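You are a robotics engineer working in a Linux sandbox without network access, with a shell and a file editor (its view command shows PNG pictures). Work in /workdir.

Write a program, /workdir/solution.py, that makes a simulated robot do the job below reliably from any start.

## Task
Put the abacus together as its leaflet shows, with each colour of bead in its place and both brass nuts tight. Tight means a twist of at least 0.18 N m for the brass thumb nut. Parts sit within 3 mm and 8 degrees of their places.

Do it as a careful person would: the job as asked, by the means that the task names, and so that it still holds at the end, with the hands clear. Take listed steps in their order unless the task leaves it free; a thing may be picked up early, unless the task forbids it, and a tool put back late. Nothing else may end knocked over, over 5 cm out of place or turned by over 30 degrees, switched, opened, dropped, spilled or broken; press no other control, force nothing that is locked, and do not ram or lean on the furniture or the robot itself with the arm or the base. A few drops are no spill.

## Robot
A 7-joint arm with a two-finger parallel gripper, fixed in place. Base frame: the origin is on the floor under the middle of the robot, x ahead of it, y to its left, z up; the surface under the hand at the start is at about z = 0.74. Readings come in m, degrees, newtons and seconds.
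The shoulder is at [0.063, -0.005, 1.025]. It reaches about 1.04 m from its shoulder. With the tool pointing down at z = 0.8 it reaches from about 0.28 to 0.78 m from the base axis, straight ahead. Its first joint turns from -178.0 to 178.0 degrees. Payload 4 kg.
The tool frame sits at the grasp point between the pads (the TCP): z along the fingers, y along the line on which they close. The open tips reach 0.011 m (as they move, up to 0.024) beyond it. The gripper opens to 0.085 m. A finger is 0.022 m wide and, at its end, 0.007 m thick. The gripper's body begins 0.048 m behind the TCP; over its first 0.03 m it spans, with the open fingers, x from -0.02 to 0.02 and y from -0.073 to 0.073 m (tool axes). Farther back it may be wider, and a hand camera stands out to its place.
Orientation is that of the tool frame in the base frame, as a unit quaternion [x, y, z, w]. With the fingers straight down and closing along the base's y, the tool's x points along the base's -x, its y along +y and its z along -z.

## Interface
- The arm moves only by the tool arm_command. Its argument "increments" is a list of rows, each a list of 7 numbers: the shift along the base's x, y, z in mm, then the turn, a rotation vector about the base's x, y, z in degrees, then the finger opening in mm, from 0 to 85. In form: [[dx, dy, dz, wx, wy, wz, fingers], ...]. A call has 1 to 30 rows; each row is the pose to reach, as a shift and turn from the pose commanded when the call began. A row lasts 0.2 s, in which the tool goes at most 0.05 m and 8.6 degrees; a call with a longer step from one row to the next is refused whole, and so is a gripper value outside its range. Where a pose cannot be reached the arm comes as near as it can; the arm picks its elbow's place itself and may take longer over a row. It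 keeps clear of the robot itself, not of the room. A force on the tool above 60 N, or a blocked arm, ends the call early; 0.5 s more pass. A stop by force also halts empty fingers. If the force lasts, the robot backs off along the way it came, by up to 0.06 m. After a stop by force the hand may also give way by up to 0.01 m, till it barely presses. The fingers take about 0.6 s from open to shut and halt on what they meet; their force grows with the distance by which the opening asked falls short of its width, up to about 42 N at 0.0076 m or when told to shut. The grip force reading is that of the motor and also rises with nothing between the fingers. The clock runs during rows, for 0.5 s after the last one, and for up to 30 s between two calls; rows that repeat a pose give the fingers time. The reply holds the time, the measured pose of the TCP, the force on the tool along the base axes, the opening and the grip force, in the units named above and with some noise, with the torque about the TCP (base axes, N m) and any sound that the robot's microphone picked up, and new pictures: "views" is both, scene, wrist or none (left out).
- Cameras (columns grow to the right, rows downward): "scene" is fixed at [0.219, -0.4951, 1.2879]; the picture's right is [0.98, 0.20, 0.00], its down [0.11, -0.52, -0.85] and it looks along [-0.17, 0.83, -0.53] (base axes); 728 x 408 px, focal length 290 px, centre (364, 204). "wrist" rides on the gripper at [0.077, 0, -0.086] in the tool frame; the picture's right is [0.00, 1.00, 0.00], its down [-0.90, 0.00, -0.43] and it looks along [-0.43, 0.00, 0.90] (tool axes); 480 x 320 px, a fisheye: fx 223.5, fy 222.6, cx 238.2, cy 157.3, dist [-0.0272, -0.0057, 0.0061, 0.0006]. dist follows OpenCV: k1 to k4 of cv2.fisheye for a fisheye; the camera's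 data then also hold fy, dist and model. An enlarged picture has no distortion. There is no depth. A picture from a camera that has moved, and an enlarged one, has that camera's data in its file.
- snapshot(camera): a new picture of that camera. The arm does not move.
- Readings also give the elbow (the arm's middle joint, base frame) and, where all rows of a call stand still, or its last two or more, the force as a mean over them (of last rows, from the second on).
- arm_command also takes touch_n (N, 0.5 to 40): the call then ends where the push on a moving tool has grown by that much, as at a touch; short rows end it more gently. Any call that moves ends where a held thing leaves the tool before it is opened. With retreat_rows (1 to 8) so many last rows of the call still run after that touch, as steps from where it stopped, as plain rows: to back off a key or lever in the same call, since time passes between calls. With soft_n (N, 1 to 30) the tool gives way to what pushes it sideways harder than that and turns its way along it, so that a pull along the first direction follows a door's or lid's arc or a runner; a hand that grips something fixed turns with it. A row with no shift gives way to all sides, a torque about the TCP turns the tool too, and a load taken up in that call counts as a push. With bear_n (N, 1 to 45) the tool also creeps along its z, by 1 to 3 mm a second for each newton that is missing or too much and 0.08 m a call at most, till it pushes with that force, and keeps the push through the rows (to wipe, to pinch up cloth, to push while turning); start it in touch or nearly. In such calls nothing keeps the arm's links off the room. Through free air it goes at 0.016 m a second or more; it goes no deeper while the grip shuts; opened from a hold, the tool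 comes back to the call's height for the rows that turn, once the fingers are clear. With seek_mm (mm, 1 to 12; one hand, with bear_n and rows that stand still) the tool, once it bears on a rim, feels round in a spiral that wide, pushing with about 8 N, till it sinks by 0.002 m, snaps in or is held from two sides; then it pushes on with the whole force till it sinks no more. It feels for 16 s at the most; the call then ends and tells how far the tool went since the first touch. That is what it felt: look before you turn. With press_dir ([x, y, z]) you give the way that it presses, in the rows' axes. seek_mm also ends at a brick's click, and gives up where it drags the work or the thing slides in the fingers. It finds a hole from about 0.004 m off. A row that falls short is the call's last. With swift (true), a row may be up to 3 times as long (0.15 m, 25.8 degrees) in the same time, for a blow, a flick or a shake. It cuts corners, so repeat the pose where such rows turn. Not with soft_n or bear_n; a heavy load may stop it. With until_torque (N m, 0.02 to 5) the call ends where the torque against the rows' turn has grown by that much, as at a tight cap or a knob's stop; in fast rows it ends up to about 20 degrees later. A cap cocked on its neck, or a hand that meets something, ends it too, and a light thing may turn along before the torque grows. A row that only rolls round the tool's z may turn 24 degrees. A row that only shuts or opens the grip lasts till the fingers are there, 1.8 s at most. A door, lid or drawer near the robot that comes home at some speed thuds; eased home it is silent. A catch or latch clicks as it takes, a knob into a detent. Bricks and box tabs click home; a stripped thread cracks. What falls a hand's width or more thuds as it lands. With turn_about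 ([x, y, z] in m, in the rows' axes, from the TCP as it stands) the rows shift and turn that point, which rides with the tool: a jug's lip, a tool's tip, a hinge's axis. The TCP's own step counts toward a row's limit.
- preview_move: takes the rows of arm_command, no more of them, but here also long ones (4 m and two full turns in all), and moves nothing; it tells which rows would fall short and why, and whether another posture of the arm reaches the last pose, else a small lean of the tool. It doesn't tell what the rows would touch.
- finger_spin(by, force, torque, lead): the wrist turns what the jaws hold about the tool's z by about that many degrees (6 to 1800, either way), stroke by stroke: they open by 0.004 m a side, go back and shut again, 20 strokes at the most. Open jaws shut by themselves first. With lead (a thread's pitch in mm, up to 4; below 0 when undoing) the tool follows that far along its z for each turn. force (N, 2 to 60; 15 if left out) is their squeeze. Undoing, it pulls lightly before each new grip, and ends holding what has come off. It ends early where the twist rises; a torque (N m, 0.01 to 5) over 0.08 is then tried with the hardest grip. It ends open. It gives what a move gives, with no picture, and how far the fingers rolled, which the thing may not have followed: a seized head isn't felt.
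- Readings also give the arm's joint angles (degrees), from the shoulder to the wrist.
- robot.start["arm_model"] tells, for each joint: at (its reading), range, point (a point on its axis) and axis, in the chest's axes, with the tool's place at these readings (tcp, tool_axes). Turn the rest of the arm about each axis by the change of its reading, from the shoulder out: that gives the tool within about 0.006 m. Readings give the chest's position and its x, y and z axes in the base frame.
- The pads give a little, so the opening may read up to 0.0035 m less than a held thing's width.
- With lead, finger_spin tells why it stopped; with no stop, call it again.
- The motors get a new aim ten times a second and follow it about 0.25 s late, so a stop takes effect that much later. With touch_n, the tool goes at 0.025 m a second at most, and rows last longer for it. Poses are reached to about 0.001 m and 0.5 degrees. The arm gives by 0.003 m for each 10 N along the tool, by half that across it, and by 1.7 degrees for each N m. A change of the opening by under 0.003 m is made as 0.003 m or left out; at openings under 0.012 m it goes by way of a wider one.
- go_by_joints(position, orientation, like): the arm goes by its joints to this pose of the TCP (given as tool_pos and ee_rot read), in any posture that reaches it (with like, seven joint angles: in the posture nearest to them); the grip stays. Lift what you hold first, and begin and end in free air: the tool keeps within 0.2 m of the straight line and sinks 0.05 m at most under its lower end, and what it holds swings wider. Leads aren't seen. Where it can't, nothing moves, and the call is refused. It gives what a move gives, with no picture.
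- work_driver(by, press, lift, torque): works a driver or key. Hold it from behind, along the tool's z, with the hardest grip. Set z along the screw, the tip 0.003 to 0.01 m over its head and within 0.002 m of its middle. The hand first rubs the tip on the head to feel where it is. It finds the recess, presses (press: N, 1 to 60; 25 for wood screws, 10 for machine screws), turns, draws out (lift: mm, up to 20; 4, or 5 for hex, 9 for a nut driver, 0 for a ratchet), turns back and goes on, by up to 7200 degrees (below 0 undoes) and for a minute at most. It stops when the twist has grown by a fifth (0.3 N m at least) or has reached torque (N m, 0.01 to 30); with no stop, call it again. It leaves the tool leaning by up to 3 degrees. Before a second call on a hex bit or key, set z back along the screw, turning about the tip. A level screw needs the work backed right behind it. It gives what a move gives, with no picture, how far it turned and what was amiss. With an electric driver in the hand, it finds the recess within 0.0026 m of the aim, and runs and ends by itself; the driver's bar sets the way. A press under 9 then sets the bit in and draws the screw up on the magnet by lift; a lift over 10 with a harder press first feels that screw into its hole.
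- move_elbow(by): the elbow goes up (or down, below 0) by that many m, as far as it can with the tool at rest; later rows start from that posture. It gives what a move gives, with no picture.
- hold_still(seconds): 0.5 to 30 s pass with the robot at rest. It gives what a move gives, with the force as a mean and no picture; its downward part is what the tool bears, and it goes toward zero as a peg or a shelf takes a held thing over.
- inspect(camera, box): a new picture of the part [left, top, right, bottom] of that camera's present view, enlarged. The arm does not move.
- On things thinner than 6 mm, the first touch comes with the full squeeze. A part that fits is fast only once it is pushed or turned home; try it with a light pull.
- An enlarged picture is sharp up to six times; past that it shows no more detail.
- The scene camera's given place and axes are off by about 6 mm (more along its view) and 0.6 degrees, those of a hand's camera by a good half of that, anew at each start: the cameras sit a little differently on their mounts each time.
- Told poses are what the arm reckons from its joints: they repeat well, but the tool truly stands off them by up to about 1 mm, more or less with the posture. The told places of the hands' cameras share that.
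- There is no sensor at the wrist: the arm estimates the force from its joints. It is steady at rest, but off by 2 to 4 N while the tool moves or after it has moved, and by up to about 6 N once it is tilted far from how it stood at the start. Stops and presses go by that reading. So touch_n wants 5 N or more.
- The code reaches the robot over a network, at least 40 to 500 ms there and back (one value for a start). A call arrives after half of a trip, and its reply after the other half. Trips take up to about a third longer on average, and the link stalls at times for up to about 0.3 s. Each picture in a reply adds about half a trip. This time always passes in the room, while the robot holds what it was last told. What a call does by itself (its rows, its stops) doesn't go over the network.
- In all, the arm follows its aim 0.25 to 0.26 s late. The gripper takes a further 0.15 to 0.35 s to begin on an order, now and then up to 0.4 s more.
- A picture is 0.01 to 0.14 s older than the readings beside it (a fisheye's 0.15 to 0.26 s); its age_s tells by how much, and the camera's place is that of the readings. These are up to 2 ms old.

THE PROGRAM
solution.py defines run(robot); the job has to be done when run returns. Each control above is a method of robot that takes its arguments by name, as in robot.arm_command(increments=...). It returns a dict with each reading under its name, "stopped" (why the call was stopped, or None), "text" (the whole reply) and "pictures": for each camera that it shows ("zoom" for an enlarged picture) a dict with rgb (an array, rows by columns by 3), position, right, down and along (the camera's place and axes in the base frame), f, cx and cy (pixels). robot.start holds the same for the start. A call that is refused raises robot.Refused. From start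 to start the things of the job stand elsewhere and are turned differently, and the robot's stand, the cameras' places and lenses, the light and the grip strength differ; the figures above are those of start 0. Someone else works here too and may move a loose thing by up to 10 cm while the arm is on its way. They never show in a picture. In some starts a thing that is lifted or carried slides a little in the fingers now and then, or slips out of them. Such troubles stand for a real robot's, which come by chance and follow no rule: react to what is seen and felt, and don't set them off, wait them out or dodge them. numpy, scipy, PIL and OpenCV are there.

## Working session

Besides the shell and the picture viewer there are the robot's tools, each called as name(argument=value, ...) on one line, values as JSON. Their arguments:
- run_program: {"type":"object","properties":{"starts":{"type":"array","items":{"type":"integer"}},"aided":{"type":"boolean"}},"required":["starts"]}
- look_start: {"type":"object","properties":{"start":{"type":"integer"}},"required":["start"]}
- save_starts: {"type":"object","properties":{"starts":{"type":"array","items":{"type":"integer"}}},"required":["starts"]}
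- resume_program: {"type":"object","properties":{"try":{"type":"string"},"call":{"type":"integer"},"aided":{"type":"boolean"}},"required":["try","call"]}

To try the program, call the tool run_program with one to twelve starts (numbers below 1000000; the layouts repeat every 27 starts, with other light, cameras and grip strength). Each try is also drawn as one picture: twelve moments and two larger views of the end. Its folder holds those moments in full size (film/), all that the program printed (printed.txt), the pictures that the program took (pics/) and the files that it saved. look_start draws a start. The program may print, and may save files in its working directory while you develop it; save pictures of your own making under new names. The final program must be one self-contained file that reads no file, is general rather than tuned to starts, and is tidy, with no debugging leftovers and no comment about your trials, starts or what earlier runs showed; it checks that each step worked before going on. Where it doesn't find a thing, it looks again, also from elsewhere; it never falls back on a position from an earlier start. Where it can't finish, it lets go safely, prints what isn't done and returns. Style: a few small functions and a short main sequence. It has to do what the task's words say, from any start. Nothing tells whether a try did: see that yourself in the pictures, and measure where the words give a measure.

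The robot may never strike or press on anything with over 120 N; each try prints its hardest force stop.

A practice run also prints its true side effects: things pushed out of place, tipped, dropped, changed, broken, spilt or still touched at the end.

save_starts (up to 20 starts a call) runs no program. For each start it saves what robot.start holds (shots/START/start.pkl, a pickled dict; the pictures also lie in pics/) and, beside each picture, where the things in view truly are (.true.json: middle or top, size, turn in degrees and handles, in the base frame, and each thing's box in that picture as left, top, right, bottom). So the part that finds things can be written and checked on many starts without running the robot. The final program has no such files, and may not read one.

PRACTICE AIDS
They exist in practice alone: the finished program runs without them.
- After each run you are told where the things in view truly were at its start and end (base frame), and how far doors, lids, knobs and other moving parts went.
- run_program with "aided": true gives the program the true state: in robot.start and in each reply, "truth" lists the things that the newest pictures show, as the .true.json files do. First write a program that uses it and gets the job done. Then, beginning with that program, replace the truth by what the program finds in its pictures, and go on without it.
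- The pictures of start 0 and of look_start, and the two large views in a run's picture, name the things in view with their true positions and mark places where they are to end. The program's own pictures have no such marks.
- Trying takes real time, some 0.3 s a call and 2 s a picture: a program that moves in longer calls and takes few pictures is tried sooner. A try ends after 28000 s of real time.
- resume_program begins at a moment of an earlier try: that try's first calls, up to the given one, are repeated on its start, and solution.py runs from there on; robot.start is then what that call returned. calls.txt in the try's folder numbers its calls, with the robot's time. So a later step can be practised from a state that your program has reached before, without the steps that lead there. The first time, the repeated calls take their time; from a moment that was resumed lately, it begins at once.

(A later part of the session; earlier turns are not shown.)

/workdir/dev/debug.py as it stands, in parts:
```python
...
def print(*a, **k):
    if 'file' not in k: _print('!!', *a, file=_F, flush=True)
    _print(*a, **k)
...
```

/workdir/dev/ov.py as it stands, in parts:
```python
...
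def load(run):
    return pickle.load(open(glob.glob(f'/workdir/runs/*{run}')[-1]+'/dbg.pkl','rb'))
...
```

```bash
cd /workdir && cat src/e_arm.py src/f_task.py
```

```text
# ---------------------------------------------------------------- the arm

class Arm:
    def __init__(self, robot):
        self.robot, self.fingers, self.mount = robot, 85, np.eye(4)
        self.held = None    # the part between the fingers, with its pose in the tool frame
        self.note(robot.start)
        self.lens = robot.snapshot(camera="wrist")["pictures"]["wrist"]
        self.eye = inv(self.tool) @ camera_pose(self.lens)

    def note(self, reply):
        turn = Rotation.from_quat(reply["ee_rot"]).as_rotvec(degrees=True)
        self.tool = pose(np.multiply(reply["tool_pos"], 1000), turn)
        self.opening = reply["opening"] * 1000
        return reply

    def follow(self, path, **options):
        """Goes through the poses; False if something stopped the arm."""
        for first in range(0, len(path), 30):
            rows = [[*(m - self.tool)[:3, 3], *turn_of(m @ inv(self.tool)), self.fingers]
                    for m in path[first:first + 30]]
            if self.note(self.robot.arm_command(increments=np.array(rows).tolist(), **options))["stopped"]:
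                return False
        return True

    def go(self, *targets, step=35, **options):
        """Goes from target to target, curving round the arm's base; False if something stopped the arm."""
        path = [self.tool]
        for target in targets:
            a, b = to_polar(path[-1]), to_polar(target)
            swing, out, up, lean, cant, roll = b - a
            length = norm([np.radians(swing) * max(a[1], b[1]), out, up])
            angle = abs(swing + roll) + 0.5 * abs(swing) + np.hypot(lean, cant)
            path += [from_polar(*p) for p in np.linspace(a, b, int(max(length / step, angle / 7.5)) + 2)[1:]]
        return self.follow(path[1:] + path[-1:], **options)

    def feel(self, target, force=8):
        """Goes slowly to the target; False if it met something on the way."""
        return self.go(target, step=4, touch_n=force)

    def travel(self, target):
        """Goes to the target at a height that clears everything on the desk."""
        ends = [to_polar(m) for m in (self.tool, target) if m[2, 3] < TRAVEL_Z - 5]
        if not self.go(*[within_reach([*p[:2], TRAVEL_Z, *p[3:]]) for p in ends], target):
            raise Trouble("the arm was stopped on its way")

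    def rise(self):
        polar = to_polar(self.tool)
        if polar[2] < TRAVEL_Z - 5:
            self.go(within_reach([*polar[:2], TRAVEL_Z, *polar[3:]]))

    def settle(self, target):
        """Comes down on the target anew until it is met closely; the motors ignore small corrections."""
        for _ in range(6):
            self.go(raised(target, 5) @ yawed(1.5), target)
            if norm((target - self.tool)[:2, 3]) < 0.4 and norm(turn_of(target @ inv(self.tool))) < 0.25:
                return

    def unfold(self):
        """Rises and takes up a plain posture: elbow up, camera outside."""
        self.follow([raised(self.tool, z) for z in np.linspace(0, SURVEY_Z - self.tool[2, 3], 10)[1:]])
        azimuth = float(np.clip(to_polar(self.tool)[0], 0, 70))
        target = from_polar(azimuth, 400, SURVEY_Z, 14)
        self.note(self.robot.go_by_joints(position=(target[:3, 3] / 1000).tolist(),
                                          orientation=Rotation.from_matrix(target[:3, :3]).as_quat().tolist(),
                                          like=[azimuth, 15, 0, 80, 0, 70, 0]))

    def grip(self, opening):
        self.fingers, self.held = opening, None
        self.follow([self.tool] * 3)

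    def inspect(self, centre, half):
        """A view of a square of the wrist picture, without what the fingers and their load hide."""
        half = int(np.clip(half, 36, 128))
        u, v = np.clip(centre, half, np.array(self.lens["rgb"].shape[1::-1]) - half).astype(int).tolist()
        reply = self.robot.inspect(camera="wrist", box=[u - half, v - half, u + half, v + half])
        view = View(reply["pictures"]["zoom"], self.mount)
        y, tip = self.opening / 2, fingertip(self.opening)
        profile = (y, tip), (y + 9, tip), (y + 32, tip - 45), (70, -60), (10, -60)
        for side in (-1, 1):
            view.hide(moved(self.tool, [(x, side * y, z) for x in (-12, 12) for y, z in profile]))
        return view

    def look(self, at, radius):
        """A view of the surroundings of a pose."""
        ray = (inv(self.tool @ self.eye) @ at)[:3, 3]
        angle = np.arctan2(norm(ray[:2]), ray[2]) * ray[:2] / norm(ray[:2])
        f, cx, cy = (self.lens[k] for k in ("f", "cx", "cy"))
        return self.inspect(f * angle + (cx, cy), f * np.arctan(radius / norm(ray)))

    def look_ahead(self):
        return self.inspect((self.lens["cx"], 0), 110)

    def overlook(self, at, roll=0, lean=14, z=TRAVEL_Z):
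        """Goes to where a pose shows in the free part of the picture."""
        tool = from_polar(*to_polar(at)[:2], z, lean, 0, roll)
        camera = tool @ self.eye
        ray = camera[:3, :3] @ (0, -0.2, 1)
        hit = camera[:3, 3] + ray * (at[2, 3] - camera[2, 3]) / ray[2]
        polar = to_polar(pose(at[:3, 3] - hit) @ tool)
        polar[1] = np.clip(polar[1], 320, 820)
        self.travel(within_reach(polar))

    def check_load(self):
        """Measures how the held part sits between the fingers."""
        shape = self.held.shape
        if abs(self.opening - 2 * shape.half[1]) < 4:
            guess = replace(self.held, pose=self.tool @ self.held.pose)
            view = self.look(guess.pose, 36) if shape.is_round else self.inspect((self.lens["cx"], 0), 128)
            pads = pose(moved(inv(self.held.pose), (0, 0, fingertip(self.opening) - 6)))
            pivots = [pads @ pose(turn=(0, a, 0)) @ inv(pads) for a in (range(-30, 31, 10) if shape.is_round else range(-12, 13))]
            found = measure(view, guess, (4, 2, 3, 2, 8, 0 if shape.is_round else 1), 7, pivots)
            if found.score > 0.55:
                self.held = replace(found, pose=inv(self.tool) @ found.pose)
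                return
        raise Trouble(f"the {shape.name} is not in the fingers")


# ---------------------------------------------------------------- what lies on the desk

# Where the hand stands for a survey: azimuth, radius and lean.
STATIONS = [(72, 400, 14), (48, 400, 14), (24, 400, 14), (0, 400, 14),
            (0, 550, 28), (20, 550, 28), (40, 550, 28), (58, 520, 25)]


class Desk:
    def __init__(self, arm):
        self.arm, self.surveys = arm, 0
        self.mat = self.frame = None
        self.loose = []     # parts that lie about
        self.fitted = []    # parts on the frame, with their poses in its coordinates

    def survey(self):
        """Looks over the whole desk, from other places each time."""
        shift = [(0, 0, 0), (-11, 70, -4), (6, -50, 0), (-5, 130, 0)][self.surveys % 4]
        self.surveys += 1
        views = []
        for azimuth, radius, lean in np.add(STATIONS, shift):
            self.arm.travel(within_reach([azimuth, radius, SURVEY_Z, lean, 0, 0]))
            views.append(self.arm.look_ahead())
        return views

    def explore(self):
        """Finds the mat, the frame and the parts, and calibrates the camera on the frame."""
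        views = self.find_frame()
        for roll in (135, 45, -45, -135):
            self.arm.overlook(raised(self.frame.pose, 160), roll, lean=0, z=TRAVEL_Z + 15)
            views.append(self.arm.look_ahead())
        sights = [(view, measure(view, self.frame, (5, 5, 3, 0.5, 0.5, 2), 10)) for view in views]
        sightings = [(view, view.matches(frame, 2)) for view, frame in sights if frame.score > 0.65]
        for tolerance in (8, 2, 0.7):
            spread = (5, 5, 0, 0, 0, 2, 3, 3, 3, 0.4, 0.4, 0.4)
            self.frame.pose, change = solve(self.frame.pose, spread, sightings, tolerance)
            self.arm.mount[:] = self.arm.mount @ change
        self.find_mat(views)
        self.take_stock(views)

    def find_mat(self, views):
        mats = scan(views, MAT, 3.5, 0.3, 1)
        if not mats:
            raise Trouble("the mat is not to be seen")
        self.mat = mats[0]
        if moved(inv(self.mat.pose), SHOULDER)[1] > 0:
            self.mat.pose = self.mat.pose @ yawed(180)
        for reach in (5, 3):
            sightings = [(view, view.matches(self.mat, reach)) for view in views]
            self.mat.pose, _ = solve(self.mat.pose, (5, 5, 0, 0, 0, 1), sightings, reach / 2)

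    def frame_shape(self):
        return replace(FRAME, outline=partial(frame_outline, fitted=list(self.fitted)))

    def find_frame(self):
        """Surveys the desk until the frame is found; returns the views."""
        for _ in range(3):
            views = self.survey()
            found = [measure(view, guess, (5, 5, 0, 0, 0, 2), 8)
                     for guess in scan(views, self.frame_shape(), 3, 0.3, 4)
                     for view in views if view.trace(guess)[3].mean() > 0.8]
            best = max(found, key=lambda t: t.score, default=None)
            if best and best.score > 0.68:
                self.frame = best
                return views
        raise Trouble("the frame is not to be seen")

    def track_frame(self, view):
        """Measures the frame anew; False if it is not about where it was."""
        found = measure(view, replace(self.frame, shape=self.frame_shape()), (3, 3, 0, 0, 0, 1), 4)
        if found.score > 0.68:
            self.frame = found
        return found.score > 0.68

    def take_stock(self, views):
        """Adds the loose parts that the views show to the known ones, and returns them."""
        def is_loose(part):
            x, y, z = moved(inv(self.frame.pose), part.pose[:3, 3])
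            on_a_rod = min(np.hypot(x - rod, y) for rod in RODS) < 18
            return not on_a_rod and -12 < z < 55 and gap(solid_of(self.mat), part.pose[:3, 3]) < 200

        seen = distinct(sorted(filter(is_loose, (t for view in views for t in spot(view))), key=lambda t: -t.score))
        self.loose = distinct(seen + self.loose)
        return seen

    def find(self, shape, colour):
        """A loose part of that kind, as seen just now from right above it."""
        def nearest(parts, at):
            alike = [t for t in parts if t.shape is shape and t.colour == colour]
            return min(alike, key=lambda t: distance(t.pose, at) + 1000 * (t.score < 0.8), default=None)

        last_survey = self.surveys + 3
        while (guess := nearest(self.loose, self.frame.pose)) or self.surveys < last_survey:
            if not guess:
                self.take_stock(self.survey())
                continue
            self.loose.remove(guess)
            self.arm.overlook(guess.pose)
            part = nearest(self.take_stock([self.arm.look(guess.pose, 160)]), guess.pose)
            if part:
                return part
        raise Trouble("no such part is to be seen")

    def frame_solids(self):
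        solids = [(np.eye(4), FRAME.half, False)] + UPRIGHTS + [solid_of(part) for part in self.fitted]
        return [(self.frame.pose @ at, *size) for at, *size in solids]

    def obstacles(self, part, within=260):
        """What the hand has to avoid at a part; behind the mat that is the slope of the leaflet."""
        foot = max(MAT.half[1], moved(inv(self.mat.pose), part.pose[:3, 3])[1] + 30)
        leaflet = self.mat.pose @ pose((0, foot, 0), (-30, 0, 0)) @ pose((0, 100, 0)), (600, 100, 300), False
        others = [solid_of(t) for t in self.loose if 15 < distance(t.pose, part.pose) < within]
        return self.frame_solids() + [leaflet] + others

    def plan_grip(self, part, failed):
        """The best (heading, hold) for the part: the tool then stands at part.pose @ yawed(heading) @ hold."""
        width = 2 * part.shape.half[1]
        headings = range(0, 360, 15 if part.shape.is_round else 180)
        options = [(cost, heading, hold) for cost, hold in holds(part.shape) for heading in headings]
        tools = np.array([part.pose @ yawed(heading) @ hold for _, heading, hold in options])
        ground = [(pose((0, 0, TABLE - 50)), (2000, 2000, 50), False),
                  (raised(self.mat.pose, -20), np.add(MAT.half, (1, 1, 20)), False)]
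        above_ground = clearance(tools, width + PLAY, ground) > 1.2 + fingertip(width) - fingertip(width + PLAY)
        costs = awkwardness(tools, width + PLAY, self.obstacles(part)) + [option[0] for option in options]
        for tool in failed:
            costs += 3 * (distance(tool, part.pose) < 40) * (abs(tools[:, :3, 1] @ tool[:3, 1]) > 0.9)
        best = np.where(above_ground, costs, np.inf).argmin()
        if not above_ground[best] or np.isinf(costs[best]):
            raise Trouble(f"the {part.shape.name} is out of reach")
        return options[best][1:]


# ---------------------------------------------------------------- the steps

PLAY = 11    # how much wider than a part the fingers open


def levelled(m):
    """The pose without its tilt, if that is slight."""
    if tilt_of(m) > 5:
        return m
    return pose(m[:3, 3], (0, 0, np.degrees(np.arctan2(m[1, 0], m[0, 0]))))


def pick_up(desk, shape, colour, failed):
    arm, width = desk.arm, 2 * shape.half[1]
    arm.fingers = width + PLAY
    part = desk.find(shape, colour)
    part.pose = levelled(part.pose)
    heading, hold = desk.plan_grip(part, failed)
    part.pose = part.pose @ yawed(heading)
    arm.travel(part.pose @ raised(hold, 35))
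    view = arm.look(part.pose, 40) if shape.is_round else arm.inspect((arm.lens["cx"], 0), 128)
    seen = measure(view, part, (3, 3, 2, 3, 3, 0) if shape.is_round else (3, 3, 2, 0.5, 1, 1), 5)
    if seen.score < 0.65:
        raise Trouble(f"the {shape.name} has moved")
    seen.pose = levelled(seen.pose)
    target = seen.pose @ hold
    failed.append(target)
    arm.go(seen.pose @ raised(hold, 22))
    if not arm.feel(target) and distance(arm.tool, target) > 2:
        raise Trouble("the fingers met something")
    arm.grip(0)
    if abs(arm.opening - width) > 3:
        arm.grip(width + PLAY)
        raise Trouble(f"the fingers missed the {shape.name}")
    arm.held = replace(seen, pose=inv(hold))
    desk.loose.remove(part)
    arm.go(raised(arm.tool, 30), step=15)


def put_down(desk):
    """Lays what is still between the fingers on a free spot of the mat, within easy reach."""
    arm, part = desk.arm, desk.arm.held
    arm.rise()
    if part and arm.opening > 8:
        length, width, _ = part.shape.half
        spots = [desk.mat.pose @ pose((x, y, part.shape.origin_z), (0, 0, yaw))
                 for x, y, yaw in product(range(-300, 301, 30), range(-120, 121, 30), range(0, 360, 45))]
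        tools = [spot @ inv(part.pose) for spot in spots]
        solids = desk.obstacles(desk.mat, np.inf)
        spines = np.array([moved(spot, np.outer(np.linspace(-1, 1, 13), (length - width, 0, 0))) for spot in spots])
        room = np.min([gap(solid, spines).min(1) for solid in solids], axis=0) - width
        on_mat = (abs(moved(inv(desk.mat.pose), spines))[..., :2] < MAT.half[:2]).all((1, 2))
        costs = awkwardness(tools, 2 * width + PLAY, solids) - np.minimum(room, 30) - 20 * on_mat
        best = np.argmin(costs + [abs(to_polar(spot)[1] - 480) / 50 for spot in spots])
        arm.travel(raised(tools[best], 30))
        arm.feel(raised(tools[best], -1))
        arm.grip(min(85, arm.opening + PLAY))
        arm.go(raised(arm.tool, 30))
        desk.loose.append(replace(part, pose=spots[best]))
    arm.held = None


def lookout(desk, tool, side=1):
    """A pose near a tool pose over the row from which the camera sees the rods past the fingers."""
    inward = np.sign(moved(inv(desk.frame.pose), SHOULDER)[1]) * desk.frame.pose[:3, 1]
    ahead = np.cross((0, 0, 1), tool[:3, 1])
    return within_reach(to_polar(pose(side * 55 * inward - 35 * ahead + (0, 0, TRAVEL_Z - tool[2, 3])) @ tool))


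def line_up(desk, x, height):
    """Brings the held part over the row; returns its place there in the frame's coordinates."""
    arm, shape = desk.arm, desk.arm.held.shape
    for _ in range(3):
        places = [pose((x, 0, height), (0, 0, spin)) for spin in (0, 180)]
        tools = [desk.frame.pose @ place @ inv(arm.held.pose) for place in places]
        best = awkwardness(tools, arm.opening, desk.frame_solids()).argmin()
        arm.travel(lookout(desk, tools[best]))
        view = arm.look_ahead()
        corners = list(product(*[(-h, h) for h in shape.half]))
        view.hide(moved(arm.tool @ arm.held.pose, corners))
        if desk.track_frame(view):
            arm.go(raised(desk.frame.pose @ places[best] @ inv(arm.held.pose), 20))
            arm.check_load()
            target = desk.frame.pose @ places[best] @ inv(arm.held.pose)
            arm.go(target) if shape is BEAD else arm.settle(target)
            return places[best]
        desk.find_frame()
    raise Trouble("the frame does not stay where it is")


def slide_on(desk, x, seat):
    """Threads the held bead or bar, guides it down as far as the hand can follow, and lets go."""
    arm, shape = desk.arm, desk.arm.held.shape
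    entry = (ROD_TOP if shape is BEAD else STUD_TOP) + shape.half[2] + 4
    threaded = max(seat + 0.5, POST_TOP + 3)
    opening = 2 * shape.half[1] + PLAY
    for _ in range(4):
        line_up(desk, x, entry)
        start = arm.tool
        arm.feel(raised(start, threaded - entry))
        arm.check_load()
        place = inv(desk.frame.pose) @ arm.tool @ arm.held.pose
        if norm(place[:3, 3] - (x, 0, threaded)) < 4 and tilt_of(place) < (10 if shape is BEAD else 2):
            way = [raised(arm.tool, -depth) for depth in np.arange(threaded - seat)]
            free = np.cumprod(clearance(way, opening, desk.frame_solids()) > 4).sum()
            if free > 2:
                arm.feel(way[free - 1])
            arm.grip(opening)
            arm.go(raised(start, 10), step=20)
            return
        arm.go(raised(start, 20), step=8)
    raise Trouble(f"the {shape.name} does not go on")


def screw_on(desk, x, seat):
    """Sets the held nut on its stud and turns it until it is tight."""
    arm = desk.arm
    line_up(desk, x, STUD_TOP + NUT.half[2] + 4)
    arm.go(raised(arm.tool, -8), step=1.2, touch_n=6)
    for _ in range(6):
        reply = arm.note(arm.robot.finger_spin(by=1080, force=15, torque=NUT_TORQUE, lead=1.0))
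        if "rose to the torque" in reply["text"]:
            break
    arm.grip(2 * NUT.half[1] + PLAY)
    arm.follow([raised(arm.tool, z) for z in (10, 25, 45)])


def is_fitted(desk, part):
    """Whether a part is seen at its place on the frame."""
    arm, over = desk.arm, desk.arm.tool
    for side in (1, -1):
        expected = replace(part, pose=desk.frame.pose @ part.pose)
        tool = min((expected.pose @ yawed(spin) @ DOWN for spin in (0, 180)), key=lambda m: abs(to_polar(m)[5]))
        arm.travel(lookout(desk, tool, side))
        view = arm.look(expected.pose, 50) if part.shape.is_round else arm.look_ahead()
        found = measure(view, expected, (2, 2, 6, 2, 2, 0 if part.shape.is_round else 1), 3, [pose((0, 0, z)) for z in (0, -20, 20)])
        if found.score > 0.5 and distance(found.pose, expected.pose) < 8:
            return True
    return False


def install(desk, shape, colour, x, seat):
    """Puts one part in its place, starting over if it is missed, moved or lost on the way."""
    part, failed = Thing(shape, pose((x, 0, seat)), colour=colour), []
    for _ in range(6):
        try:
            pick_up(desk, shape, colour, failed)
            (screw_on if shape is NUT else slide_on)(desk, x, seat)
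        except Trouble as trouble:
            print(f"Trying again: {trouble}.")
            put_down(desk)
        if is_fitted(desk, part):
            desk.fitted.append(part)
            return
    raise Trouble("it did not get to its place")


def leaflet():
    """The parts in the order of assembly: shape, colour, place along the row and height of the middle."""
    parts = [(BEAD, colour, x, BASE_TOP + 10 + 20 * layer)
             for layer in range(4) for colour, x in zip(("brown", "yellow", "brown"), RODS)]
    parts.append((BEAM, "", 0, LEDGE + 8))
    parts += [(BEAD, "red", x, LEDGE + 26) for x in RODS]
    parts.append((TOP_BAR, "", 0, POST_TOP + 8))
    return parts + [(NUT, "", x, POST_TOP + 24) for x in STUDS]


def run(robot):
    arm = Arm(robot)
    desk, to_do = Desk(arm), leaflet()
    try:
        arm.unfold()
        desk.explore()
        while to_do:
            install(desk, *to_do[0])
            to_do.pop(0)
        print("The abacus is together and both nuts are tight.")
    except (Trouble, robot.Refused) as trouble:
        print(f"Stopped: {trouble}. Not fitted:", ", ".join(f"{p[1]} {p[0].name}".strip() for p in to_do))
    arm.rise()
```

```bash
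cd /workdir && cat dev/debug.py && cat ed.py && cat build.sh && cat dev/ov.py && cat dev/geo.py && cat rep.py && ls runs
```

```text
# ======== DEBUG HOOKS (development only)
import pickle, sys, time, os
np.set_printoptions(suppress=True, precision=1, linewidth=220)
_V, _M, _F = [], [], open('dbg.txt', 'w')
def _p(*a): print(*a, file=_F, flush=True)
_print = print
def print(*a, **k):
    if 'file' not in k: _print('!!', *a, file=_F, flush=True)
    _print(*a, **k)
def _s(m): return f'{m[:3,3]} {turn_of(m).round(2).tolist()}'
_vi = View.__init__
def _vinit(self, picture, mount):
    _vi(self, picture, mount); self.n = len(_V)
    d = {k: v for k, v in picture.items() if k != 'rgb'}; d['png'] = cv2.imencode('.png', picture['rgb'])[1]; d['free'] = self.free; d['tool'] = _A[0].tool; d['opening'] = _A[0].opening
    _V.append(d)
View.__init__ = _vinit
_A, _D = [], []; _T0 = time.time()
_ai = Arm.__init__
def _ainit(self, robot): _A.append(self); _ai(self, robot)
Arm.__init__ = _ainit
_di = Desk.__init__
def _dinit(self, arm): _D.append(self); _di(self, arm)
Desk.__init__ = _dinit
_me = measure
def measure(view, thing, *a, **k):
    r = _me(view, thing, *a, **k); f = sys._getframe(1)
    while f.f_code.co_name.startswith('<'): f = f.f_back
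    who = f.f_code.co_name
    _M.append((view.n, who, r.shape.name, [(t.shape.name, t.pose) for t in getattr(r.shape.outline, 'keywords', {}).get('fitted', [])], thing.pose, r.pose, r.score))
    if who != 'spot':
        extra = ''
        if who == 'check_load': extra = f' inhand {_s(inv(_A[0].tool @ DOWN) @ r.pose)} onframe {(inv(_D[0].frame.pose) @ r.pose)[:3,3]}'
        _p(f'  v{view.n} {who} {r.shape.name} {r.score:.2f} d {_s(inv(thing.pose) @ r.pose)}{extra}')
    return r
_no = Arm.note
def _note(self, r):
    _no(self, r); f = sys._getframe(1); chain = []
    while f and f.f_code.co_name not in ('run', 'install', '_install'): chain.append(f.f_code.co_name); f = f.f_back
    ex = [l for l in r['text'].split('\n') if l.split(':')[0] not in ('clock','tool_pos','ee_rot','force','wrist_torque','opening','gripper_force','joint angles','elbow','chest position','chest axes') and not l.startswith(('joints allow', 'mean force'))]
    err = ''
    path = sys._getframe(1).f_locals.get('path')
    if path: err = f'err {(self.tool - path[-1])[:3,3]} {norm(turn_of(self.tool @ inv(path[-1]))):.2f}'
    _p(f"    . {r['clock']:.0f}/{time.time()-_T0:.0f} {'<'.join(chain[1:4])} {to_polar(self.tool)} {err} op {self.opening:.1f} F {r['force']} q {np.round(r['joint angles']).astype(int).tolist()}", *(['##', str(r['stopped'])[:70], [e[:70] for e in ex if not e.startswith('stopped')]] if ex or r['stopped'] else []))
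    return r
Arm.note = _note
_pg = Desk.plan_grip
def _plan(self, part, *a):
    r = _pg(self, part, *a); t = part.pose @ yawed(r[0]) @ r[1]
    _p(f'  plan {part.colour} {part.shape.name} {part.pose[:3,3]} tilt {tilt_of(part.pose):.0f} sc {part.score:.2f} hold {r[1][:3,3]} pitch {tilt_of(r[1]):.0f} polar {to_polar(t)} room {clearance([t], 2*part.shape.half[1]+PLAY, self.obstacles(part))}')
    return r
Desk.plan_grip = _plan
_ex = Desk.explore
def _explore(self):
    _ex(self); _p('mount', _s(self.arm.mount), 'frame', _s(self.frame.pose), 'mat', _s(self.mat.pose))
    for t in self.loose: _p(f'  stock {t.colour} {t.shape.name} {t.pose[:3,3]} tilt {tilt_of(t.pose):.0f} {t.score:.2f}')
Desk.explore = _explore
_in = install
def install(desk, *a):
    _p('INSTALL', a[0].name, *a[1:]); _in(desk, *a)
_run = run
def run(robot):
    t0 = time.time()
    try: _run(robot)
    finally:
        for d in _V: d['free'] = cv2.imencode('.png', d['free'])[1]
        pickle.dump(dict(views=_V, meas=_M, mount=_A[0].mount, frame=_D[0].frame and _D[0].frame.pose, mat=_D[0].mat and _D[0].mat.pose), open('dbg.pkl', 'wb'))
        _p('real', time.time() - t0, 'cpu', time.process_time())
def sub(f,a,b):
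    p='/workdir/src/'+f+'.py'; s=open(p).read(); assert s.count(a)==1,(f,a[:60],s.count(a)); open(p,'w').write(s.replace(a,b))
def func(f,name,new):
    """replace a function or method by name"""
    import ast
    p='/workdir/src/'+f+'.py'; s=open(p).read(); L=s.split('\n')
    n=[x for x in ast.walk(ast.parse(s)) if isinstance(x,ast.FunctionDef) and x.name==name]; assert len(n)==1,(name,len(n))
    L[n[0].lineno-1:n[0].end_lineno]=new.strip('\n').split('\n'); open(p,'w').write('\n'.join(L))
cd /workdir; cat src/[a-z]_*.py > final.py
if [ "$1" = final ]; then cp final.py solution.py; else cat final.py "$@" dev/debug.py > solution.py; fi
python3 -c "import ast;ast.parse(open('/workdir/solution.py').read())"
"""ov.py RUN cols scale view-numbers...  -> tmp/a.png with the fitted outlines"""
import pickle,sys,glob
sys.path.insert(0,'/workdir')
from mont import mont
from final import *
np.set_printoptions(suppress=True,precision=1,linewidth=200)
def load(run):
    return pickle.load(open(glob.glob(f'/workdir/runs/*{run}')[-1]+'/dbg.pkl','rb'))
def getview(D,n):
    d=dict(D['views'][n]); d['rgb']=cv2.imdecode(d['png'],1); v=View(d,D['mount']); v.free=cv2.imdecode(d['free'],0); v.raw=d['rgb']; v.tool=d['tool']; return v
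SH={s.name:s for s in (BEAD,NUT,BEAM,TOP_BAR,FRAME,MAT)}
def thing(m,k=5):
    s=SH[m[2]]
    if s is FRAME: s=replace(s,outline=partial(frame_outline,fitted=[Thing(SH[n],p) for n,p in m[3]]))
    return Thing(s,m[k],m[6])
def draw(im,v,t,col=(255,0,255)):
    _,uv,_,seen=v.trace(t)
    for p in uv[seen]: cv2.circle(im,tuple(np.round(p*2+.5).astype(int)),1,col,-1)
    if seen.any(): cv2.putText(im,f'{t.shape.name[:4]}{t.score*100:.0f}',tuple((uv[seen].mean(0)*2+[-40,56]).astype(int)),0,.8,(255,255,0),2)
def canvas(v,n):
    im=cv2.resize(v.raw[...,::-1],None,fx=2,fy=2); cv2.putText(im,str(n),(5,30),0,1,(0,255,255),2); return im
if __name__=='__main__':
    D=load(sys.argv[1]); ims=[]
    for n in map(int,sys.argv[4:]):
        v=getview(D,n); im=canvas(v,n)
        for m in D['meas']:
            if m[0]==n and (m[1]!='spot' or m[6]>.7): draw(im,v,thing(m))
        ims.append(im)
    mont(ims,'/workdir/tmp/a.png',int(sys.argv[2]),float(sys.argv[3])/2)
import sys; sys.path.insert(0,'/workdir/dev')
from ov import *
Ds=[load(r) for r in sys.argv[1:]]
def refit(name,fun,p0,zrest):
    items=[]
    for D in Ds:
        for m in D['meas']:
            if m[2]==name and m[6]>.8 and m[1] in('pick_up','spot') and tilt_of(m[5])<5 and abs(m[5][2,3]-zrest-1)<5:
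                v=getview(D,m[0])
                if m[1]=='spot' and (v.f<420 or (name=='bead' and np.random.rand()<.6)): continue
                P=m[5].copy(); ray=P[:3,3]-v.camera[:3,3]; items.append([v,(P[:3,3]+ray*(zrest-P[2,3])/ray[2])[:2],m[1]])
    p=np.array(p0,float); print(name,len(items))
    for it in range(3):
        sh=replace(SH[name],outline=lambda e:fun(e,p))
        ms=[v.matches(Thing(sh,pose((*xy,zrest))),3 if it<2 else 2) for v,xy,_ in items]
        def res(x):
            o=[(x[:len(p)]-p0)*2]
            for i,((v,xy,_),(pts,n,e,w)) in enumerate(zip(items,ms)):
                M=inv(v.camera)@pose((*x[len(p)+2*i:][:2],zrest)); r=((v.project(moved(M,fun(inv(M)[:3,3],x)[:,:3]))-e)*n).sum(1)/.6
                o.append(w*np.sign(r)*np.sqrt(np.log1p(r*r)))
            return np.concatenate(o)
        x=least_squares(res,np.r_[p,np.ravel([i[1] for i in items])],max_nfev=6).x; p=x[:len(p)]
        for i,t in enumerate(items): t[1]=x[len(p)+2*i:][:2]
        print(p.round(2).tolist())
refit('bead',lambda e,p:np.vstack([barrel(e,[(p[0],p[1]),(10,4.8)],48),arc(e,0,p[2],p[3],20)]),[2.3,21.1,9,3.5],758.5)
refit('nut',lambda e,p:np.vstack([barrel(e,[(p[0],p[1]),(8,p[2])],32),arc(e,0,8,p[3],40)]),[3,13,11,11],756.5)
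"""compact report of runs"""
import sys,glob,re,numpy as np
num=lambda s:[float(x) for x in re.findall(r'-?\d+\.?\d*',s)]
for d in sorted(sum((glob.glob(f'/workdir/runs/{a}*') for a in sys.argv[1:]),[]),key=lambda s:int(s.split('start')[-1])):
    L=open(d+'/dbg.txt').read().replace('top bar','bar').split('\n'); o=[]
    for k in ('pick_up','track_frame','check_load','is_fitted'):
        v=sorted(int(float(l.split()[3])*100) for l in L if re.match(r'  v\d+ '+k,l)); o.append(f'{k[:5]} {v[:3]}')
    room=[num(l.split('room')[1])[0] for l in L if l.startswith('  plan')]; pit=sorted(int(num(l.split('pitch')[1])[0]) for l in L if l.startswith('  plan'))
    print(d.split('/')[-1],'stock',sum(l.startswith('  stock') for l in L),*o,'room',sorted(room)[:2],'pitch',[p for p in pit if p],L[-2][:9])
    cur=''
    for l in L:
        if l.startswith('INSTALL'): cur=l[8:]
        if 'check_load' in l and l.startswith('  v'):
            x=num(l.split(' d ')[1].split('inhand')[0])
            if max(map(abs,x[:3]))>1.8 or max(map(abs,x[3:]))>3: print('   slide',cur,l.split()[0],l.split()[3],x)
    s=''
    for l in L:
        if l.startswith('INSTALL nut'): s+='\n   nut'
        elif s and 'rolled' in l: s+=f" z{num(l.split('[')[1])[2]:.1f}/{num(l.split('rolled')[1])[0]:.0f}"+('T' if 'torque asked' in l else '' if '## None' in l else l.split('##')[1][:50])
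        elif s and 'screw_on' in l and 'force on' in l: s+=f" touch{num(l.split('[')[1])[2]:.1f}"
        elif s and 'check_load nut' in l: s+=' in'+str(num(l.split('inhand')[1].split('onframe')[0])[:5])
        elif s and 'is_fitted nut' in l: s+=' end'+str(num(l.split(' d ')[1])[:3])
    print(s[1:])
003_start0
004_start0
005_start0
006_start14
007_start0
008_start0
009_start1
009_start6
010_start0
011_start0
012_start0
013_start1
013_start12
013_start20
013_start26
013_start7
013_start9
```

```bash
cd /workdir && for s in 1 12 7 26; do echo == $s; grep -n -i -E "spin|rolled|too hard" runs/013_start$s/dbg.txt | cut -c1-420 | head -30; done
```

```text
== 1
435:    . 681/820  [ 17.  619.9 985.2   0.4  -0.6 178.1]  op 39.1 F [-0.1, 0.3, -2.1] q [31, 49, 38, 48, -27, 89, -168] ## None ['fingers rolled: 840.0', 'strokes: 6']
436:    . 754/957  [  16.9  620.2  983.    -0.2   -0.8 -172.3]  op 39.1 F [-0.6, 1.5, -2.5] q [29, 48, 32, 48, -22, 89, -161] ## None ['fingers rolled: 890.0', 'strokes: 6']
437:    . 826/1110  [ 16.9 620.8 981.1  -0.1  -1.  -80.4]  op 38.9 F [0.1, 1.0, -1.2] q [22, 47, 13, 47, -8, 87, -76] ## None ['fingers rolled: 628.0', 'strokes: 6']
438:    . 893/1267  [ 16.9 620.7 981.   -0.1  -0.8 -57.9]  op 39.1 F [-2.6, 1.7, -2.4] q [20, 47, 8, 47, -5, 86, -55] ## None ['fingers rolled: 578.0', 'strokes: 6']
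439:    . 960/1411  [ 16.9 620.5 980.4   0.3  -0.4 -57.3]  op 38.9 F [-1.3, -0.7, -3.6] q [20, 46, 8, 48, -5, 86, -55] ## None ['fingers rolled: 358.0', 'strokes: 8']
440:    . 1035/1583  [ 16.8 621.9 980.2   0.1  -0.6 -28.9]  op 39.1 F [-0.8, 0.9, -3.8] q [18, 47, 3, 47, -2, 86, -28] ## None ['fingers rolled: 512.0', 'strokes: 8']
464:    . 1129/1751  [  35.   556.4  987.1   -0.5    0.5 -170.5]  op 38.9 F [-1.1, 0.8, -3.1] q [49, 38, 29, 66, -18, 80, -158] ## None ['fingers rolled: 810.0', 'strokes: 6']
465:    . 1201/1904  [  35.   555.6  984.4    0.     0.6 -171. ]  op 38.9 F [-0.6, 1.7, -0.6] q [50, 38, 29, 68, -18, 79, -158] ## None ['fingers rolled: 900.0', 'strokes: 6']
466:    . 1274/2087  [  35.1  555.8  983.2    0.5    0.6 -112.5]  op 39.1 F [0.6, -0.2, -2.0] q [43, 36, 16, 68, -10, 76, -105] ## it turns too hard, or the strokes slip, at about 0.29 N m ['fingers rolled: 622.0', 'strokes: 6']
467:    . 1350/2283  [ 35.1 556.6 983.4   1.3   0.5 178.5]  op 40.0 F [-0.8, 2.6, -2.4] q [51, 37, 32, 69, -20, 78, -167] ## None ['fingers rolled: 790.0', 'strokes: 6']
468:    . 1425/2451  [ 35.1 557.1 983.6   1.    0.6 179.5]  op 38.9 F [0.3, 2.0, -4.1] q [51, 38, 32, 69, -20, 78, -166] ## None ['fingers rolled: 721.0', 'strokes: 6']
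469:    . 1481/2570  [ 35.  555.6 983.4   1.1   1.2 -49.4]  op 39.1 F [-0.2, 1.3, -1.7] q [35, 36, 1, 68, -2, 75, -48] ## the twist at the wrist rose to the torque asked for ['fingers rolled: 384.0', 'strokes: 5']
== 12
447:    . 727/820  [  18.3  411.6  982.5   -0.6    0.2 -165.1]  op 38.8 F [0.2, -2.1, 1.4] q [34, 18, 22, 98, -8, 66, -157] ## None ['fingers rolled: 920.0', 'strokes: 6']
448:    . 800/967  [  18.3  411.9  980.4    0.3    0.7 -165.8]  op 38.8 F [-1.2, -2.4, 0.8] q [35, 18, 24, 99, -9, 65, -157] ## None ['fingers rolled: 900.0', 'strokes: 6']
449:    . 840/1051  [ 18.2 411.3 980.4   0.5   0.5 -98.8]  op 38.4 F [-0.8, -1.7, -1.3] q [26, 17, 11, 99, -4, 64, -94] ## the twist at the wrist rose to the torque asked for ['fingers rolled: 322.0', 'strokes: 4']
474:    . 938/1237  [  29.6  582.   983.9   -0.2    0.3 -175.1]  op 38.8 F [0.5, -1.6, -0.6] q [44, 42, 31, 60, -21, 83, -162] ## None ['fingers rolled: 920.0', 'strokes: 6']
475:    . 1010/1380  [  29.7  581.7  981.9   -0.1   -0.4 -175.7]  op 38.8 F [-0.2, -2.4, 0.0] q [44, 42, 32, 60, -20, 82, -163] ## None ['fingers rolled: 900.0', 'strokes: 6']
476:    . 1050/1465  [ 29.6 582.  981.2  -0.2  -0.4 -99.8]  op 38.8 F [0.3, -0.7, -1.3] q [36, 41, 15, 60, -9, 81, -94] ## the twist at the wrist rose to the torque asked for ['fingers rolled: 321.0', 'strokes: 4']
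== 7
451:    . 878/962  [ 19.1 554.9 985.8   0.3   0.7 165.6]  op 38.9 F [1.6, 0.2, 0.7] q [41, 40, 44, 68, -28, 82, -175] ## None ['fingers rolled: 850.0', 'strokes: 6']
452:    . 950/1110  [ 19.1 554.3 984.5   0.7  -0.  175.2]  op 38.9 F [2.1, 0.5, 1.4] q [39, 39, 38, 69, -23, 79, -168] ## None ['fingers rolled: 890.0', 'strokes: 6']
453:    . 1011/1231  [ 19.1 553.7 984.    0.6   0.4  32.6]  op 38.9 F [2.3, -0.1, 0.3] q [12, 36, -13, 68, 7, 76, 28] ## the twist at the wrist rose to the torque asked for ['fingers rolled: 425.0', 'strokes: 6']
476:    . 1072/1286  [ 39.7 501.8 987.    1.2   3.3 -25.1]  op 0.0 F [1.7, -0.2, -0.3] q [45, 28, 12, 81, -10, 71, -16] ## the grip shut on nothing ['heard: thud', 'fingers rolled: 120.0', 'strokes: 2']
477:    . 1075/1287  [ 39.7 501.8 987.    1.2   3.3 -25.1]  op 0.0 F [1.7, -0.2, -0.2] q [45, 28, 12, 81, -10, 71, -16] ## the jaws are shut, and hold nothing ['fingers rolled: 0.0', 'strokes: 0']
478:    . 1077/1288  [ 39.7 501.8 987.    1.2   3.3 -25.1]  op 0.0 F [1.6, -0.2, -0.3] q [45, 28, 12, 81, -10, 71, -16] ## the jaws are shut, and hold nothing ['fingers rolled: 0.0', 'strokes: 0']
479:    . 1079/1289  [ 39.7 501.8 987.    1.2   3.3 -25.1]  op 0.0 F [1.6, -0.1, -0.3] q [45, 28, 12, 81, -10, 71, -16] ## the jaws are shut, and hold nothing ['fingers rolled: 0.0', 'strokes: 0']
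480:    . 1082/1290  [ 39.7 501.8 987.    1.2   3.3 -25.1]  op 0.0 F [1.7, -0.2, -0.3] q [45, 28, 12, 81, -10, 71, -16] ## the jaws are shut, and hold nothing ['fingers rolled: 0.0', 'strokes: 0']
481:    . 1084/1291  [ 39.7 501.8 987.    1.2   3.3 -25.1]  op 0.0 F [1.8, -0.2, -0.3] q [45, 28, 12, 81, -10, 71, -16] ## the jaws are shut, and hold nothing ['fingers rolled: 0.0', 'strokes: 0']
516:    . 1189/1395  [ 40.  501.3 985.6   1.1 -16.1 -26. ]  op 0.0 F [2.5, -0.1, 0.4] q [70, 32, 34, 81, -1, 70, -26] ## the grip shut on nothing ['heard: thud', 'fingers rolled: 120.0', 'strokes: 2']
517:    . 1192/1396  [ 40.  501.3 985.6   1.1 -16.1 -26. ]  op 0.0 F [2.5, -0.1, 0.3] q [70, 32, 34, 81, -1, 70, -26] ## the jaws are shut, and hold nothing ['fingers rolled: 0.0', 'strokes: 0']
518:    . 1194/1397  [ 40.  501.4 985.6   1.1 -16.1 -26.1]  op 0.0 F [2.5, 0.0, 0.3] q [70, 32, 34, 81, -1, 70, -26] ## the jaws are shut, and hold nothing ['fingers rolled: 0.0', 'strokes: 0']
519:    . 1196/1398  [ 40.  501.3 985.6   1.1 -16.1 -26. ]  op 0.0 F [2.5, 0.0, 0.3] q [70, 32, 34, 81, -1, 70, -26] ## the jaws are shut, and hold nothing ['fingers rolled: 0.0', 'strokes: 0']
520:    . 1199/1399  [ 40.  501.3 985.6   1.1 -16.1 -26. ]  op 0.0 F [2.4, 0.1, 0.4] q [70, 32, 34, 81, -1, 70, -26] ## the jaws are shut, and hold nothing ['fingers rolled: 0.0', 'strokes: 0']
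521:    . 1201/1400  [ 40.  501.4 985.6   1.1 -16.1 -26.1]  op 0.0 F [2.5, -0.1, 0.3] q [70, 32, 34, 81, -1, 70, -26] ## the jaws are shut, and hold nothing ['fingers rolled: 0.0', 'strokes: 0']
555:    . 1341/1594  [ 40.3 501.9 989.4   0.7  -8.1 154. ]  op 38.9 F [1.1, 1.2, 0.2] q [84, 45, 77, 81, -37, 82, -175] ## None ['fingers rolled: 840.0', 'strokes: 6']
556:    . 1370/1641  [  40.4  502.3  996.6    0.9   -7.8 -101.6]  op 0.0 F [1.7, 0.0, -0.4] q [70, 32, 43, 80, -14, 74, -90] ## the grip shut on nothing ['fingers rolled: 119.0', 'strokes: 2']
557:    . 1372/1644  [  40.3  502.3  996.6    0.9   -7.8 -101.5]  op 0.0 F [1.7, -0.1, -0.7] q [70, 32, 43, 80, -14, 74, -90] ## the grip shut on nothing ['fingers rolled: 0.0', 'strokes: 0']
558:    . 1374/1648  [  40.3  502.3  996.6    0.9   -7.8 -101.5]  op 0.0 F [1.6, -0.2, -0.7] q [70, 32, 43, 80, -14, 74, -90] ## the jaws are shut, and hold nothing ['fingers rolled: 0.0', 'strokes: 0']
559:    . 1376/1650  [  40.3  502.3  996.6    0.9   -7.8 -101.5]  op 0.0 F [1.8, -0.1, -0.6] q [70, 32, 43, 80, -14, 74, -90] ## the jaws are shut, and hold nothing ['fingers rolled: 0.0', 'strokes: 0']
560:    . 1379/1653  [  40.3  502.3  996.6    0.9   -7.8 -101.5]  op 0.0 F [1.8, -0.2, -0.7] q [70, 32, 43, 80, -14, 74, -90] ## the jaws are shut, and hold nothing ['fingers rolled: 0.0', 'strokes: 0']
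== 26
476:    . 789/857  [  17.   620.9  983.6    0.6   -0.1 -162.3]  op 38.9 F [-1.6, 1.1, -1.9] q [26, 47, 25, 48, -18, 87, -153] ## None ['fingers rolled: 820.0', 'strokes: 6']
477:    . 861/1005  [  17.   620.7  980.7    0.7   -1.  -172.3]  op 38.9 F [-0.9, 1.4, 0.3] q [29, 48, 30, 49, -21, 87, -162] ## None ['fingers rolled: 910.0', 'strokes: 6']
478:    . 912/1110  [ 17.  620.4 980.8   0.5  -0.9  -7.9]  op 38.9 F [0.3, 1.5, -0.3] q [16, 46, -2, 48, 2, 85, -9] ## the twist at the wrist rose to the torque asked for ['fingers rolled: 424.0', 'strokes: 5']
515:    . 1031/1295  [ 35.5 555.4 986.1   1.5  -8.5 169.2]  op 38.9 F [-1.9, 0.1, -0.7] q [65, 41, 49, 70, -22, 78, -175] ## None ['fingers rolled: 830.0', 'strokes: 6']
516:    . 1103/1425  [  35.8  554.6  994.4    1.5   -8.6 -119.6]  op 0.0 F [-0.7, 0.9, 0.7] q [55, 36, 27, 68, -8, 77, -115] ## the grip shut on nothing ['fingers rolled: 681.0', 'strokes: 5']
517:    . 1105/1431  [  35.8  554.7  994.4    1.5   -8.6 -119.6]  op 0.0 F [-0.6, 0.7, 0.7] q [55, 36, 27, 68, -8, 77, -115] ## the jaws are shut, and hold nothing ['fingers rolled: 0.0', 'strokes: 0']
518:    . 1107/1438  [  35.8  554.7  994.4    1.5   -8.6 -119.6]  op 0.0 F [-0.6, 0.7, 0.5] q [55, 36, 27, 68, -8, 77, -115] ## the jaws are shut, and hold nothing ['fingers rolled: 0.0', 'strokes: 0']
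519:    . 1109/1446  [  35.8  554.7  994.4    1.5   -8.6 -119.6]  op 0.0 F [-0.5, 0.8, 0.5] q [55, 36, 27, 68, -8, 77, -115] ## the jaws are shut, and hold nothing ['fingers rolled: 0.0', 'strokes: 0']
520:    . 1112/1453  [  35.8  554.7  994.4    1.5   -8.6 -119.6]  op 0.0 F [-0.8, 0.7, 0.5] q [55, 36, 27, 68, -8, 77, -115] ## the jaws are shut, and hold nothing ['fingers rolled: 0.0', 'strokes: 0']
```

```bash
cd /workdir && export OMP_NUM_THREADS=1 && grep -n -E "nut" runs/013_start7/dbg.txt runs/013_start26/dbg.txt runs/013_start1/dbg.txt runs/013_start12/dbg.txt | grep -v "^.*    \. " | cut -c10-220
```

```text
start7/dbg.txt:38:  stock  nut [561.3  63.8 750.1] tilt 2 0.97
start7/dbg.txt:53:  stock  nut [345.4 138.8 759.4] tilt 1 0.90
start7/dbg.txt:436:INSTALL nut  -98 212
start7/dbg.txt:438:  plan  nut [561.1  62.9 753.6] tilt 0 sc 0.98 hold [ 0.   0.  21.9] pitch 0 polar [  7.2 505.  775.5   0.   -0.    7.8] room [32.6]
start7/dbg.txt:440:  v127 pick_up nut 0.82 d [-0.9 -0.5  2. ] [-0.33, -0.29, 0.0]
start7/dbg.txt:448:  v129 check_load nut 0.87 d [-0.5  0.1  0.1] [-0.19, 0.06, -0.0] inhand [ -0.5   0.1 -21.8] [-0.19, 0.06, -0.0] onframe [-97.7   0.  242. ]
start7/dbg.txt:457:  v130 is_fitted nut 0.91 d [-0.6  0.3 -1.2] [0.65, 0.27, 0.0]
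start7/dbg.txt:458:INSTALL nut  98 212
start7/dbg.txt:460:  plan  nut [344.5 140.1 761. ] tilt 0 sc 0.91 hold [ 0.   0.  18.9] pitch 0 polar [ 26.2 317.1 779.9   0.   -0.    3.8] room [84.1]
start7/dbg.txt:462:  v132 pick_up nut 0.73 d [ 2.9 -0.4  1.2] [3.61, -2.96, -0.0]
start7/dbg.txt:470:  v134 check_load nut 0.86 d [-0.7  0.4 -0.8] [-1.77, -3.39, -0.15] inhand [ -0.7   0.4 -19.7] [-1.77, -3.39, -0.15] onframe [ 98.2  -0.9 240.1]
start7/dbg.txt:485:  v135 is_fitted nut 0.12 d [  2.   -3.1 -21.5] [0.4, -0.27, -0.0]
start7/dbg.txt:487:  v136 is_fitted nut 0.18 d [  2.1   2.4 -20.8] [-0.37, 0.04, -0.0]
start7/dbg.txt:497:  plan  nut [562.5 441.3 755.9] tilt 6 sc 0.81 hold [ 0.   0.  18.9] pitch 0 polar [ 41.1 669.8 774.6  -3.3   5.5 153.9] room [8.6]
start7/dbg.txt:499:  v146 pick_up nut 0.66 d [ 4.3  1.3 -0.2] [1.15, -4.6, -0.0]
start7/dbg.txt:508:  v148 check_load nut 0.77 d [1.2 0.6 0.5] [0.05, 15.55, -0.0] inhand [  1.2   0.6 -18.4] [0.05, 15.55, -0.0] onframe [ 96.   -0.4 242.1]
start7/dbg.txt:525:  v149 is_fitted nut 0.12 d [ -0.2  -3.2 -22.4] [0.34, 0.05, -0.0]
start7/dbg.txt:527:  v150 is_fitted nut 0.17 d [ -2.5   2.7 -20.2] [-0.09, 0.13, -0.0]
start7/dbg.txt:537:  plan  nut [567.6 411.5 746.5] tilt 0 sc 0.92 hold [-3.8  0.  21.6] pitch 10 polar [ 39.  649.7 768.1   9.9   1.    6. ] room [15.6]
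start7/dbg.txt:539:  v160 pick_up nut 0.79 d [-1.8 -0.3  0.3] [0.46, 3.65, -0.0]
start7/dbg.txt:547:  v162 check_load nut 0.84 d [0.5 0.2 0.9] [0.21, -1.62, -0.0] inhand [  0.6   0.2 -21.1] [0.21, 8.38, -0.02] onframe [ 97.4  -0.9 242.7]
start7/dbg.txt:564:  v163 is_fitted nut 0.86 d [ 0.7 -4.2  1.4] [0.86, 0.02, -0.0]
start7/dbg.txt:565:!! The abacus is together and both nuts are tight.
start26/dbg.txt:36:  stock  nut [470.2 203.8 750.8] tilt 4 0.97
start26/dbg.txt:49:  stock  nut [820.5  51.5 760.9] tilt 3 0.91
start26/dbg.txt:456:INSTALL nut  -98 212
start26/dbg.txt:458:  plan  nut [469.5 203.3 756.4] tilt 0 sc 0.98 hold [ 0.   0.  18.9] pitch 0 polar [ 26.4 457.2 775.3  -0.   -0.  -56.4] room [28.1]
start26/dbg.txt:460:  v126 pick_up nut 0.91 d [-0.8  0.2  0.3] [0.09, 0.18, -0.0]
start26/dbg.txt:468:  v128 check_load nut 0.89 d [ 0.5 -0.1 -0.8] [-0.24, -0.23, 0.0] inhand [  0.5  -0.1 -19.7] [-0.24, -0.23, 0.0] onframe [-97.3   0.1 240.6]
start26/dbg.txt:482:  v129 is_fitted nut 0.93 d [ 0.2 -0.3 -1.6] [0.89, 0.34, 0.0]
start26/dbg.txt:483:INSTALL nut  98 212
start26/dbg.txt:485:  plan  nut [822.1  52.2 758.5] tilt 9 sc 0.96 hold [ 0.   0.  18.9] pitch 0 polar [  3.9 761.1 777.2   8.5   1.9  -3.9] room [74.3]
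start26/dbg.txt:487:  v131 pick_up nut 0.91 d [-1.3 -0.1 -2.5] [-2.72, 8.08, 0.0]
start26/dbg.txt:492:!! Trying again: the fingers missed the nut.
start26/dbg.txt:495:  v132 is_fitted nut 0.23 d [-0.6  4.4  1.4] [0.29, 1.08, 0.0]
start26/dbg.txt:497:  v133 is_fitted nut 0.12 d [ 0.9 -2.7  0.5] [-0.04, 0.7, 0.0]
start26/dbg.txt:499:  plan  nut [822.4  52.3 757.1] tilt 6 sc 0.97 hold [-3.8  0.  21.6] pitch 10 polar [  3.8 758.8 778.3  14.3   2.9  26.5] room [81.7]
start26/dbg.txt:501:  v135 pick_up nut 0.89 d [-0.7  0.6 -0.6] [4.49, 2.55, 0.0]
start26/dbg.txt:509:  v137 check_load nut 0.84 d [-0.5 -0.2  0.6] [-0.33, -1.28, 0.0] inhand [ -0.3  -0.2 -21.2] [-0.33, 8.72, 0.03] onframe [ 98.5  -0.2 242.2]
start26/dbg.txt:524:  v138 is_fitted nut 0.91 d [0.4 0.2 0.7] [0.8, 0.83, 0.0]
start26/dbg.txt:525:!! The abacus is together and both nuts are tight.
start1/dbg.txt:50:  stock  nut [319.1 386.1 759.6] tilt 2 0.94
start1/dbg.txt:53:  stock  nut [465.3  80.6 758.3] tilt 2 0.91
start1/dbg.txt:420:INSTALL nut  -98 212
start1/dbg.txt:422:  plan  nut [465.5  80.4 752. ] tilt 0 sc 0.94 hold [ 0.   0.  23.4] pitch 0 polar [ 11.2 413.4 775.4   0.   -0.    3.8] room [97.]
start1/dbg.txt:424:  v115 pick_up nut 0.88 d [-0.7  1.6  2.5] [-0.18, 0.17, -0.0]
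start1/dbg.txt:432:  v117 check_load nut 0.88 d [-0.2 -0.3  0.4] [-0.41, -0.04, 0.0] inhand [ -0.2  -0.3 -23. ] [-0.41, -0.04, 0.0] onframe [-97.9  -0.3 242.1]
start1/dbg.txt:444:  v118 is_fitted nut 0.92 d [-0.6 -0.1 -2.1] [0.76, -0.02, -0.0]
start1/dbg.txt:445:INSTALL nut  98 212
start1/dbg.txt:447:  plan  nut [319.  386.6 750.7] tilt 0 sc 0.96 hold [ 0.   0.  23.4] pitch 0 polar [ 56.2 465.4 774.1   0.   -0.    3.8] room [113.5]
start1/dbg.txt:449:  v120 pick_up nut 0.89 d [-1.2  0.   4.8] [-0.16, -0.45, 0.0]
start1/dbg.txt:457:  v122 check_load nut 0.90 d [1.  0.1 0.3] [0.14, -0.67, -0.0] inhand [  1.    0.1 -23.1] [0.14, -0.67, -0.0] onframe [ 97.2   0.3 241.9]
start1/dbg.txt:473:  v123 is_fitted nut 0.89 d [ 0.9 -0.4 -2.1] [0.82, -0.17, 0.0]
start1/dbg.txt:474:!! The abacus is together and both nuts are tight.
start12/dbg.txt:39:  stock  nut [673.9 244.9 748.7] tilt 0 0.95
start12/dbg.txt:40:  stock  nut [344.2 388.1 755.9] tilt 3 0.95
start12/dbg.txt:51:  stock  nut [668.4 241.6 765.3] tilt 4 0.88
start12/dbg.txt:427:INSTALL nut  -98 212
start12/dbg.txt:429:  plan  nut [673.3 243.6 753.8] tilt 0 sc 0.98 hold [ 0.   0.  20.4] pitch 0 polar [ 21.7 660.  774.2  -0.   -0.   -6.7] room [24.]
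start12/dbg.txt:431:  v118 pick_up nut 0.87 d [-1.1  0.7  1.1] [0.3, 0.18, -0.0]
start12/dbg.txt:439:  v120 check_load nut 0.79 d [-0.   0.4  0.5] [0.44, -0.73, 0.0] inhand [ -0.    0.4 -19.9] [0.44, -0.73, 0.0] onframe [-98.1  -0.1 242.3]
start12/dbg.txt:453:  v121 is_fitted nut 0.91 d [ 0.1 -0.3  0.8] [0.9, 0.37, -0.0]
start12/dbg.txt:454:INSTALL nut  98 212
start12/dbg.txt:456:  plan  nut [344.2 389.5 753.4] tilt 0 sc 0.97 hold [ 0.   0.  21.9] pitch 0 polar [ 53.9 482.1 775.3   0.   -0.    6.2] room [130.4]
start12/dbg.txt:458:  v123 pick_up nut 0.93 d [-0.7 -0.   2.4] [0.19, -0.24, 0.0]
start12/dbg.txt:466:  v125 check_load nut 0.84 d [-1.1  0.5  0.5] [0.49, -0.25, -0.0] inhand [ -1.1   0.5 -21.4] [0.49, -0.25, -0.0] onframe [ 96.6   1.  242.1]
start12/dbg.txt:480:  v126 is_fitted nut 0.91 d [-0.2  0.1 -1.4] [1.28, 0.4, 0.0]
start12/dbg.txt:481:!! The abacus is together and both nuts are tight.
```

```bash
cd /workdir && python3 - <<'E'
import json,glob,numpy as np
for s in range(27):
    fs=sorted(glob.glob(f'shots/{s}/pics/*.true.json'))
    T={}
    for f in fs:
        d=json.load(open(f))
        L=d if isinstance(d,list) else d.get('things',d)
        for t in L: T[t['name']]=t
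    if s==0: print([ (k,v) for k,v in T.items() if 'nut' in k])
    print(s,[(np.round(np.array(v.get('middle',v.get('top')))*1000).tolist(), round(float(np.hypot(v.get('middle',v.get('top'))[0]-.06,v.get('middle',v.get('top'))[1]))*1000)) for k,v in T.items() if 'nut' in k])
E
```

```text
[]
0 []
1 []
2 []
3 []
4 []
5 []
6 []
7 []
8 []
9 []
10 []
11 []
12 []
13 []
14 []
15 []
16 []
17 []
18 []
19 []
20 []
21 []
22 []
23 []
24 []
25 []
26 []
```

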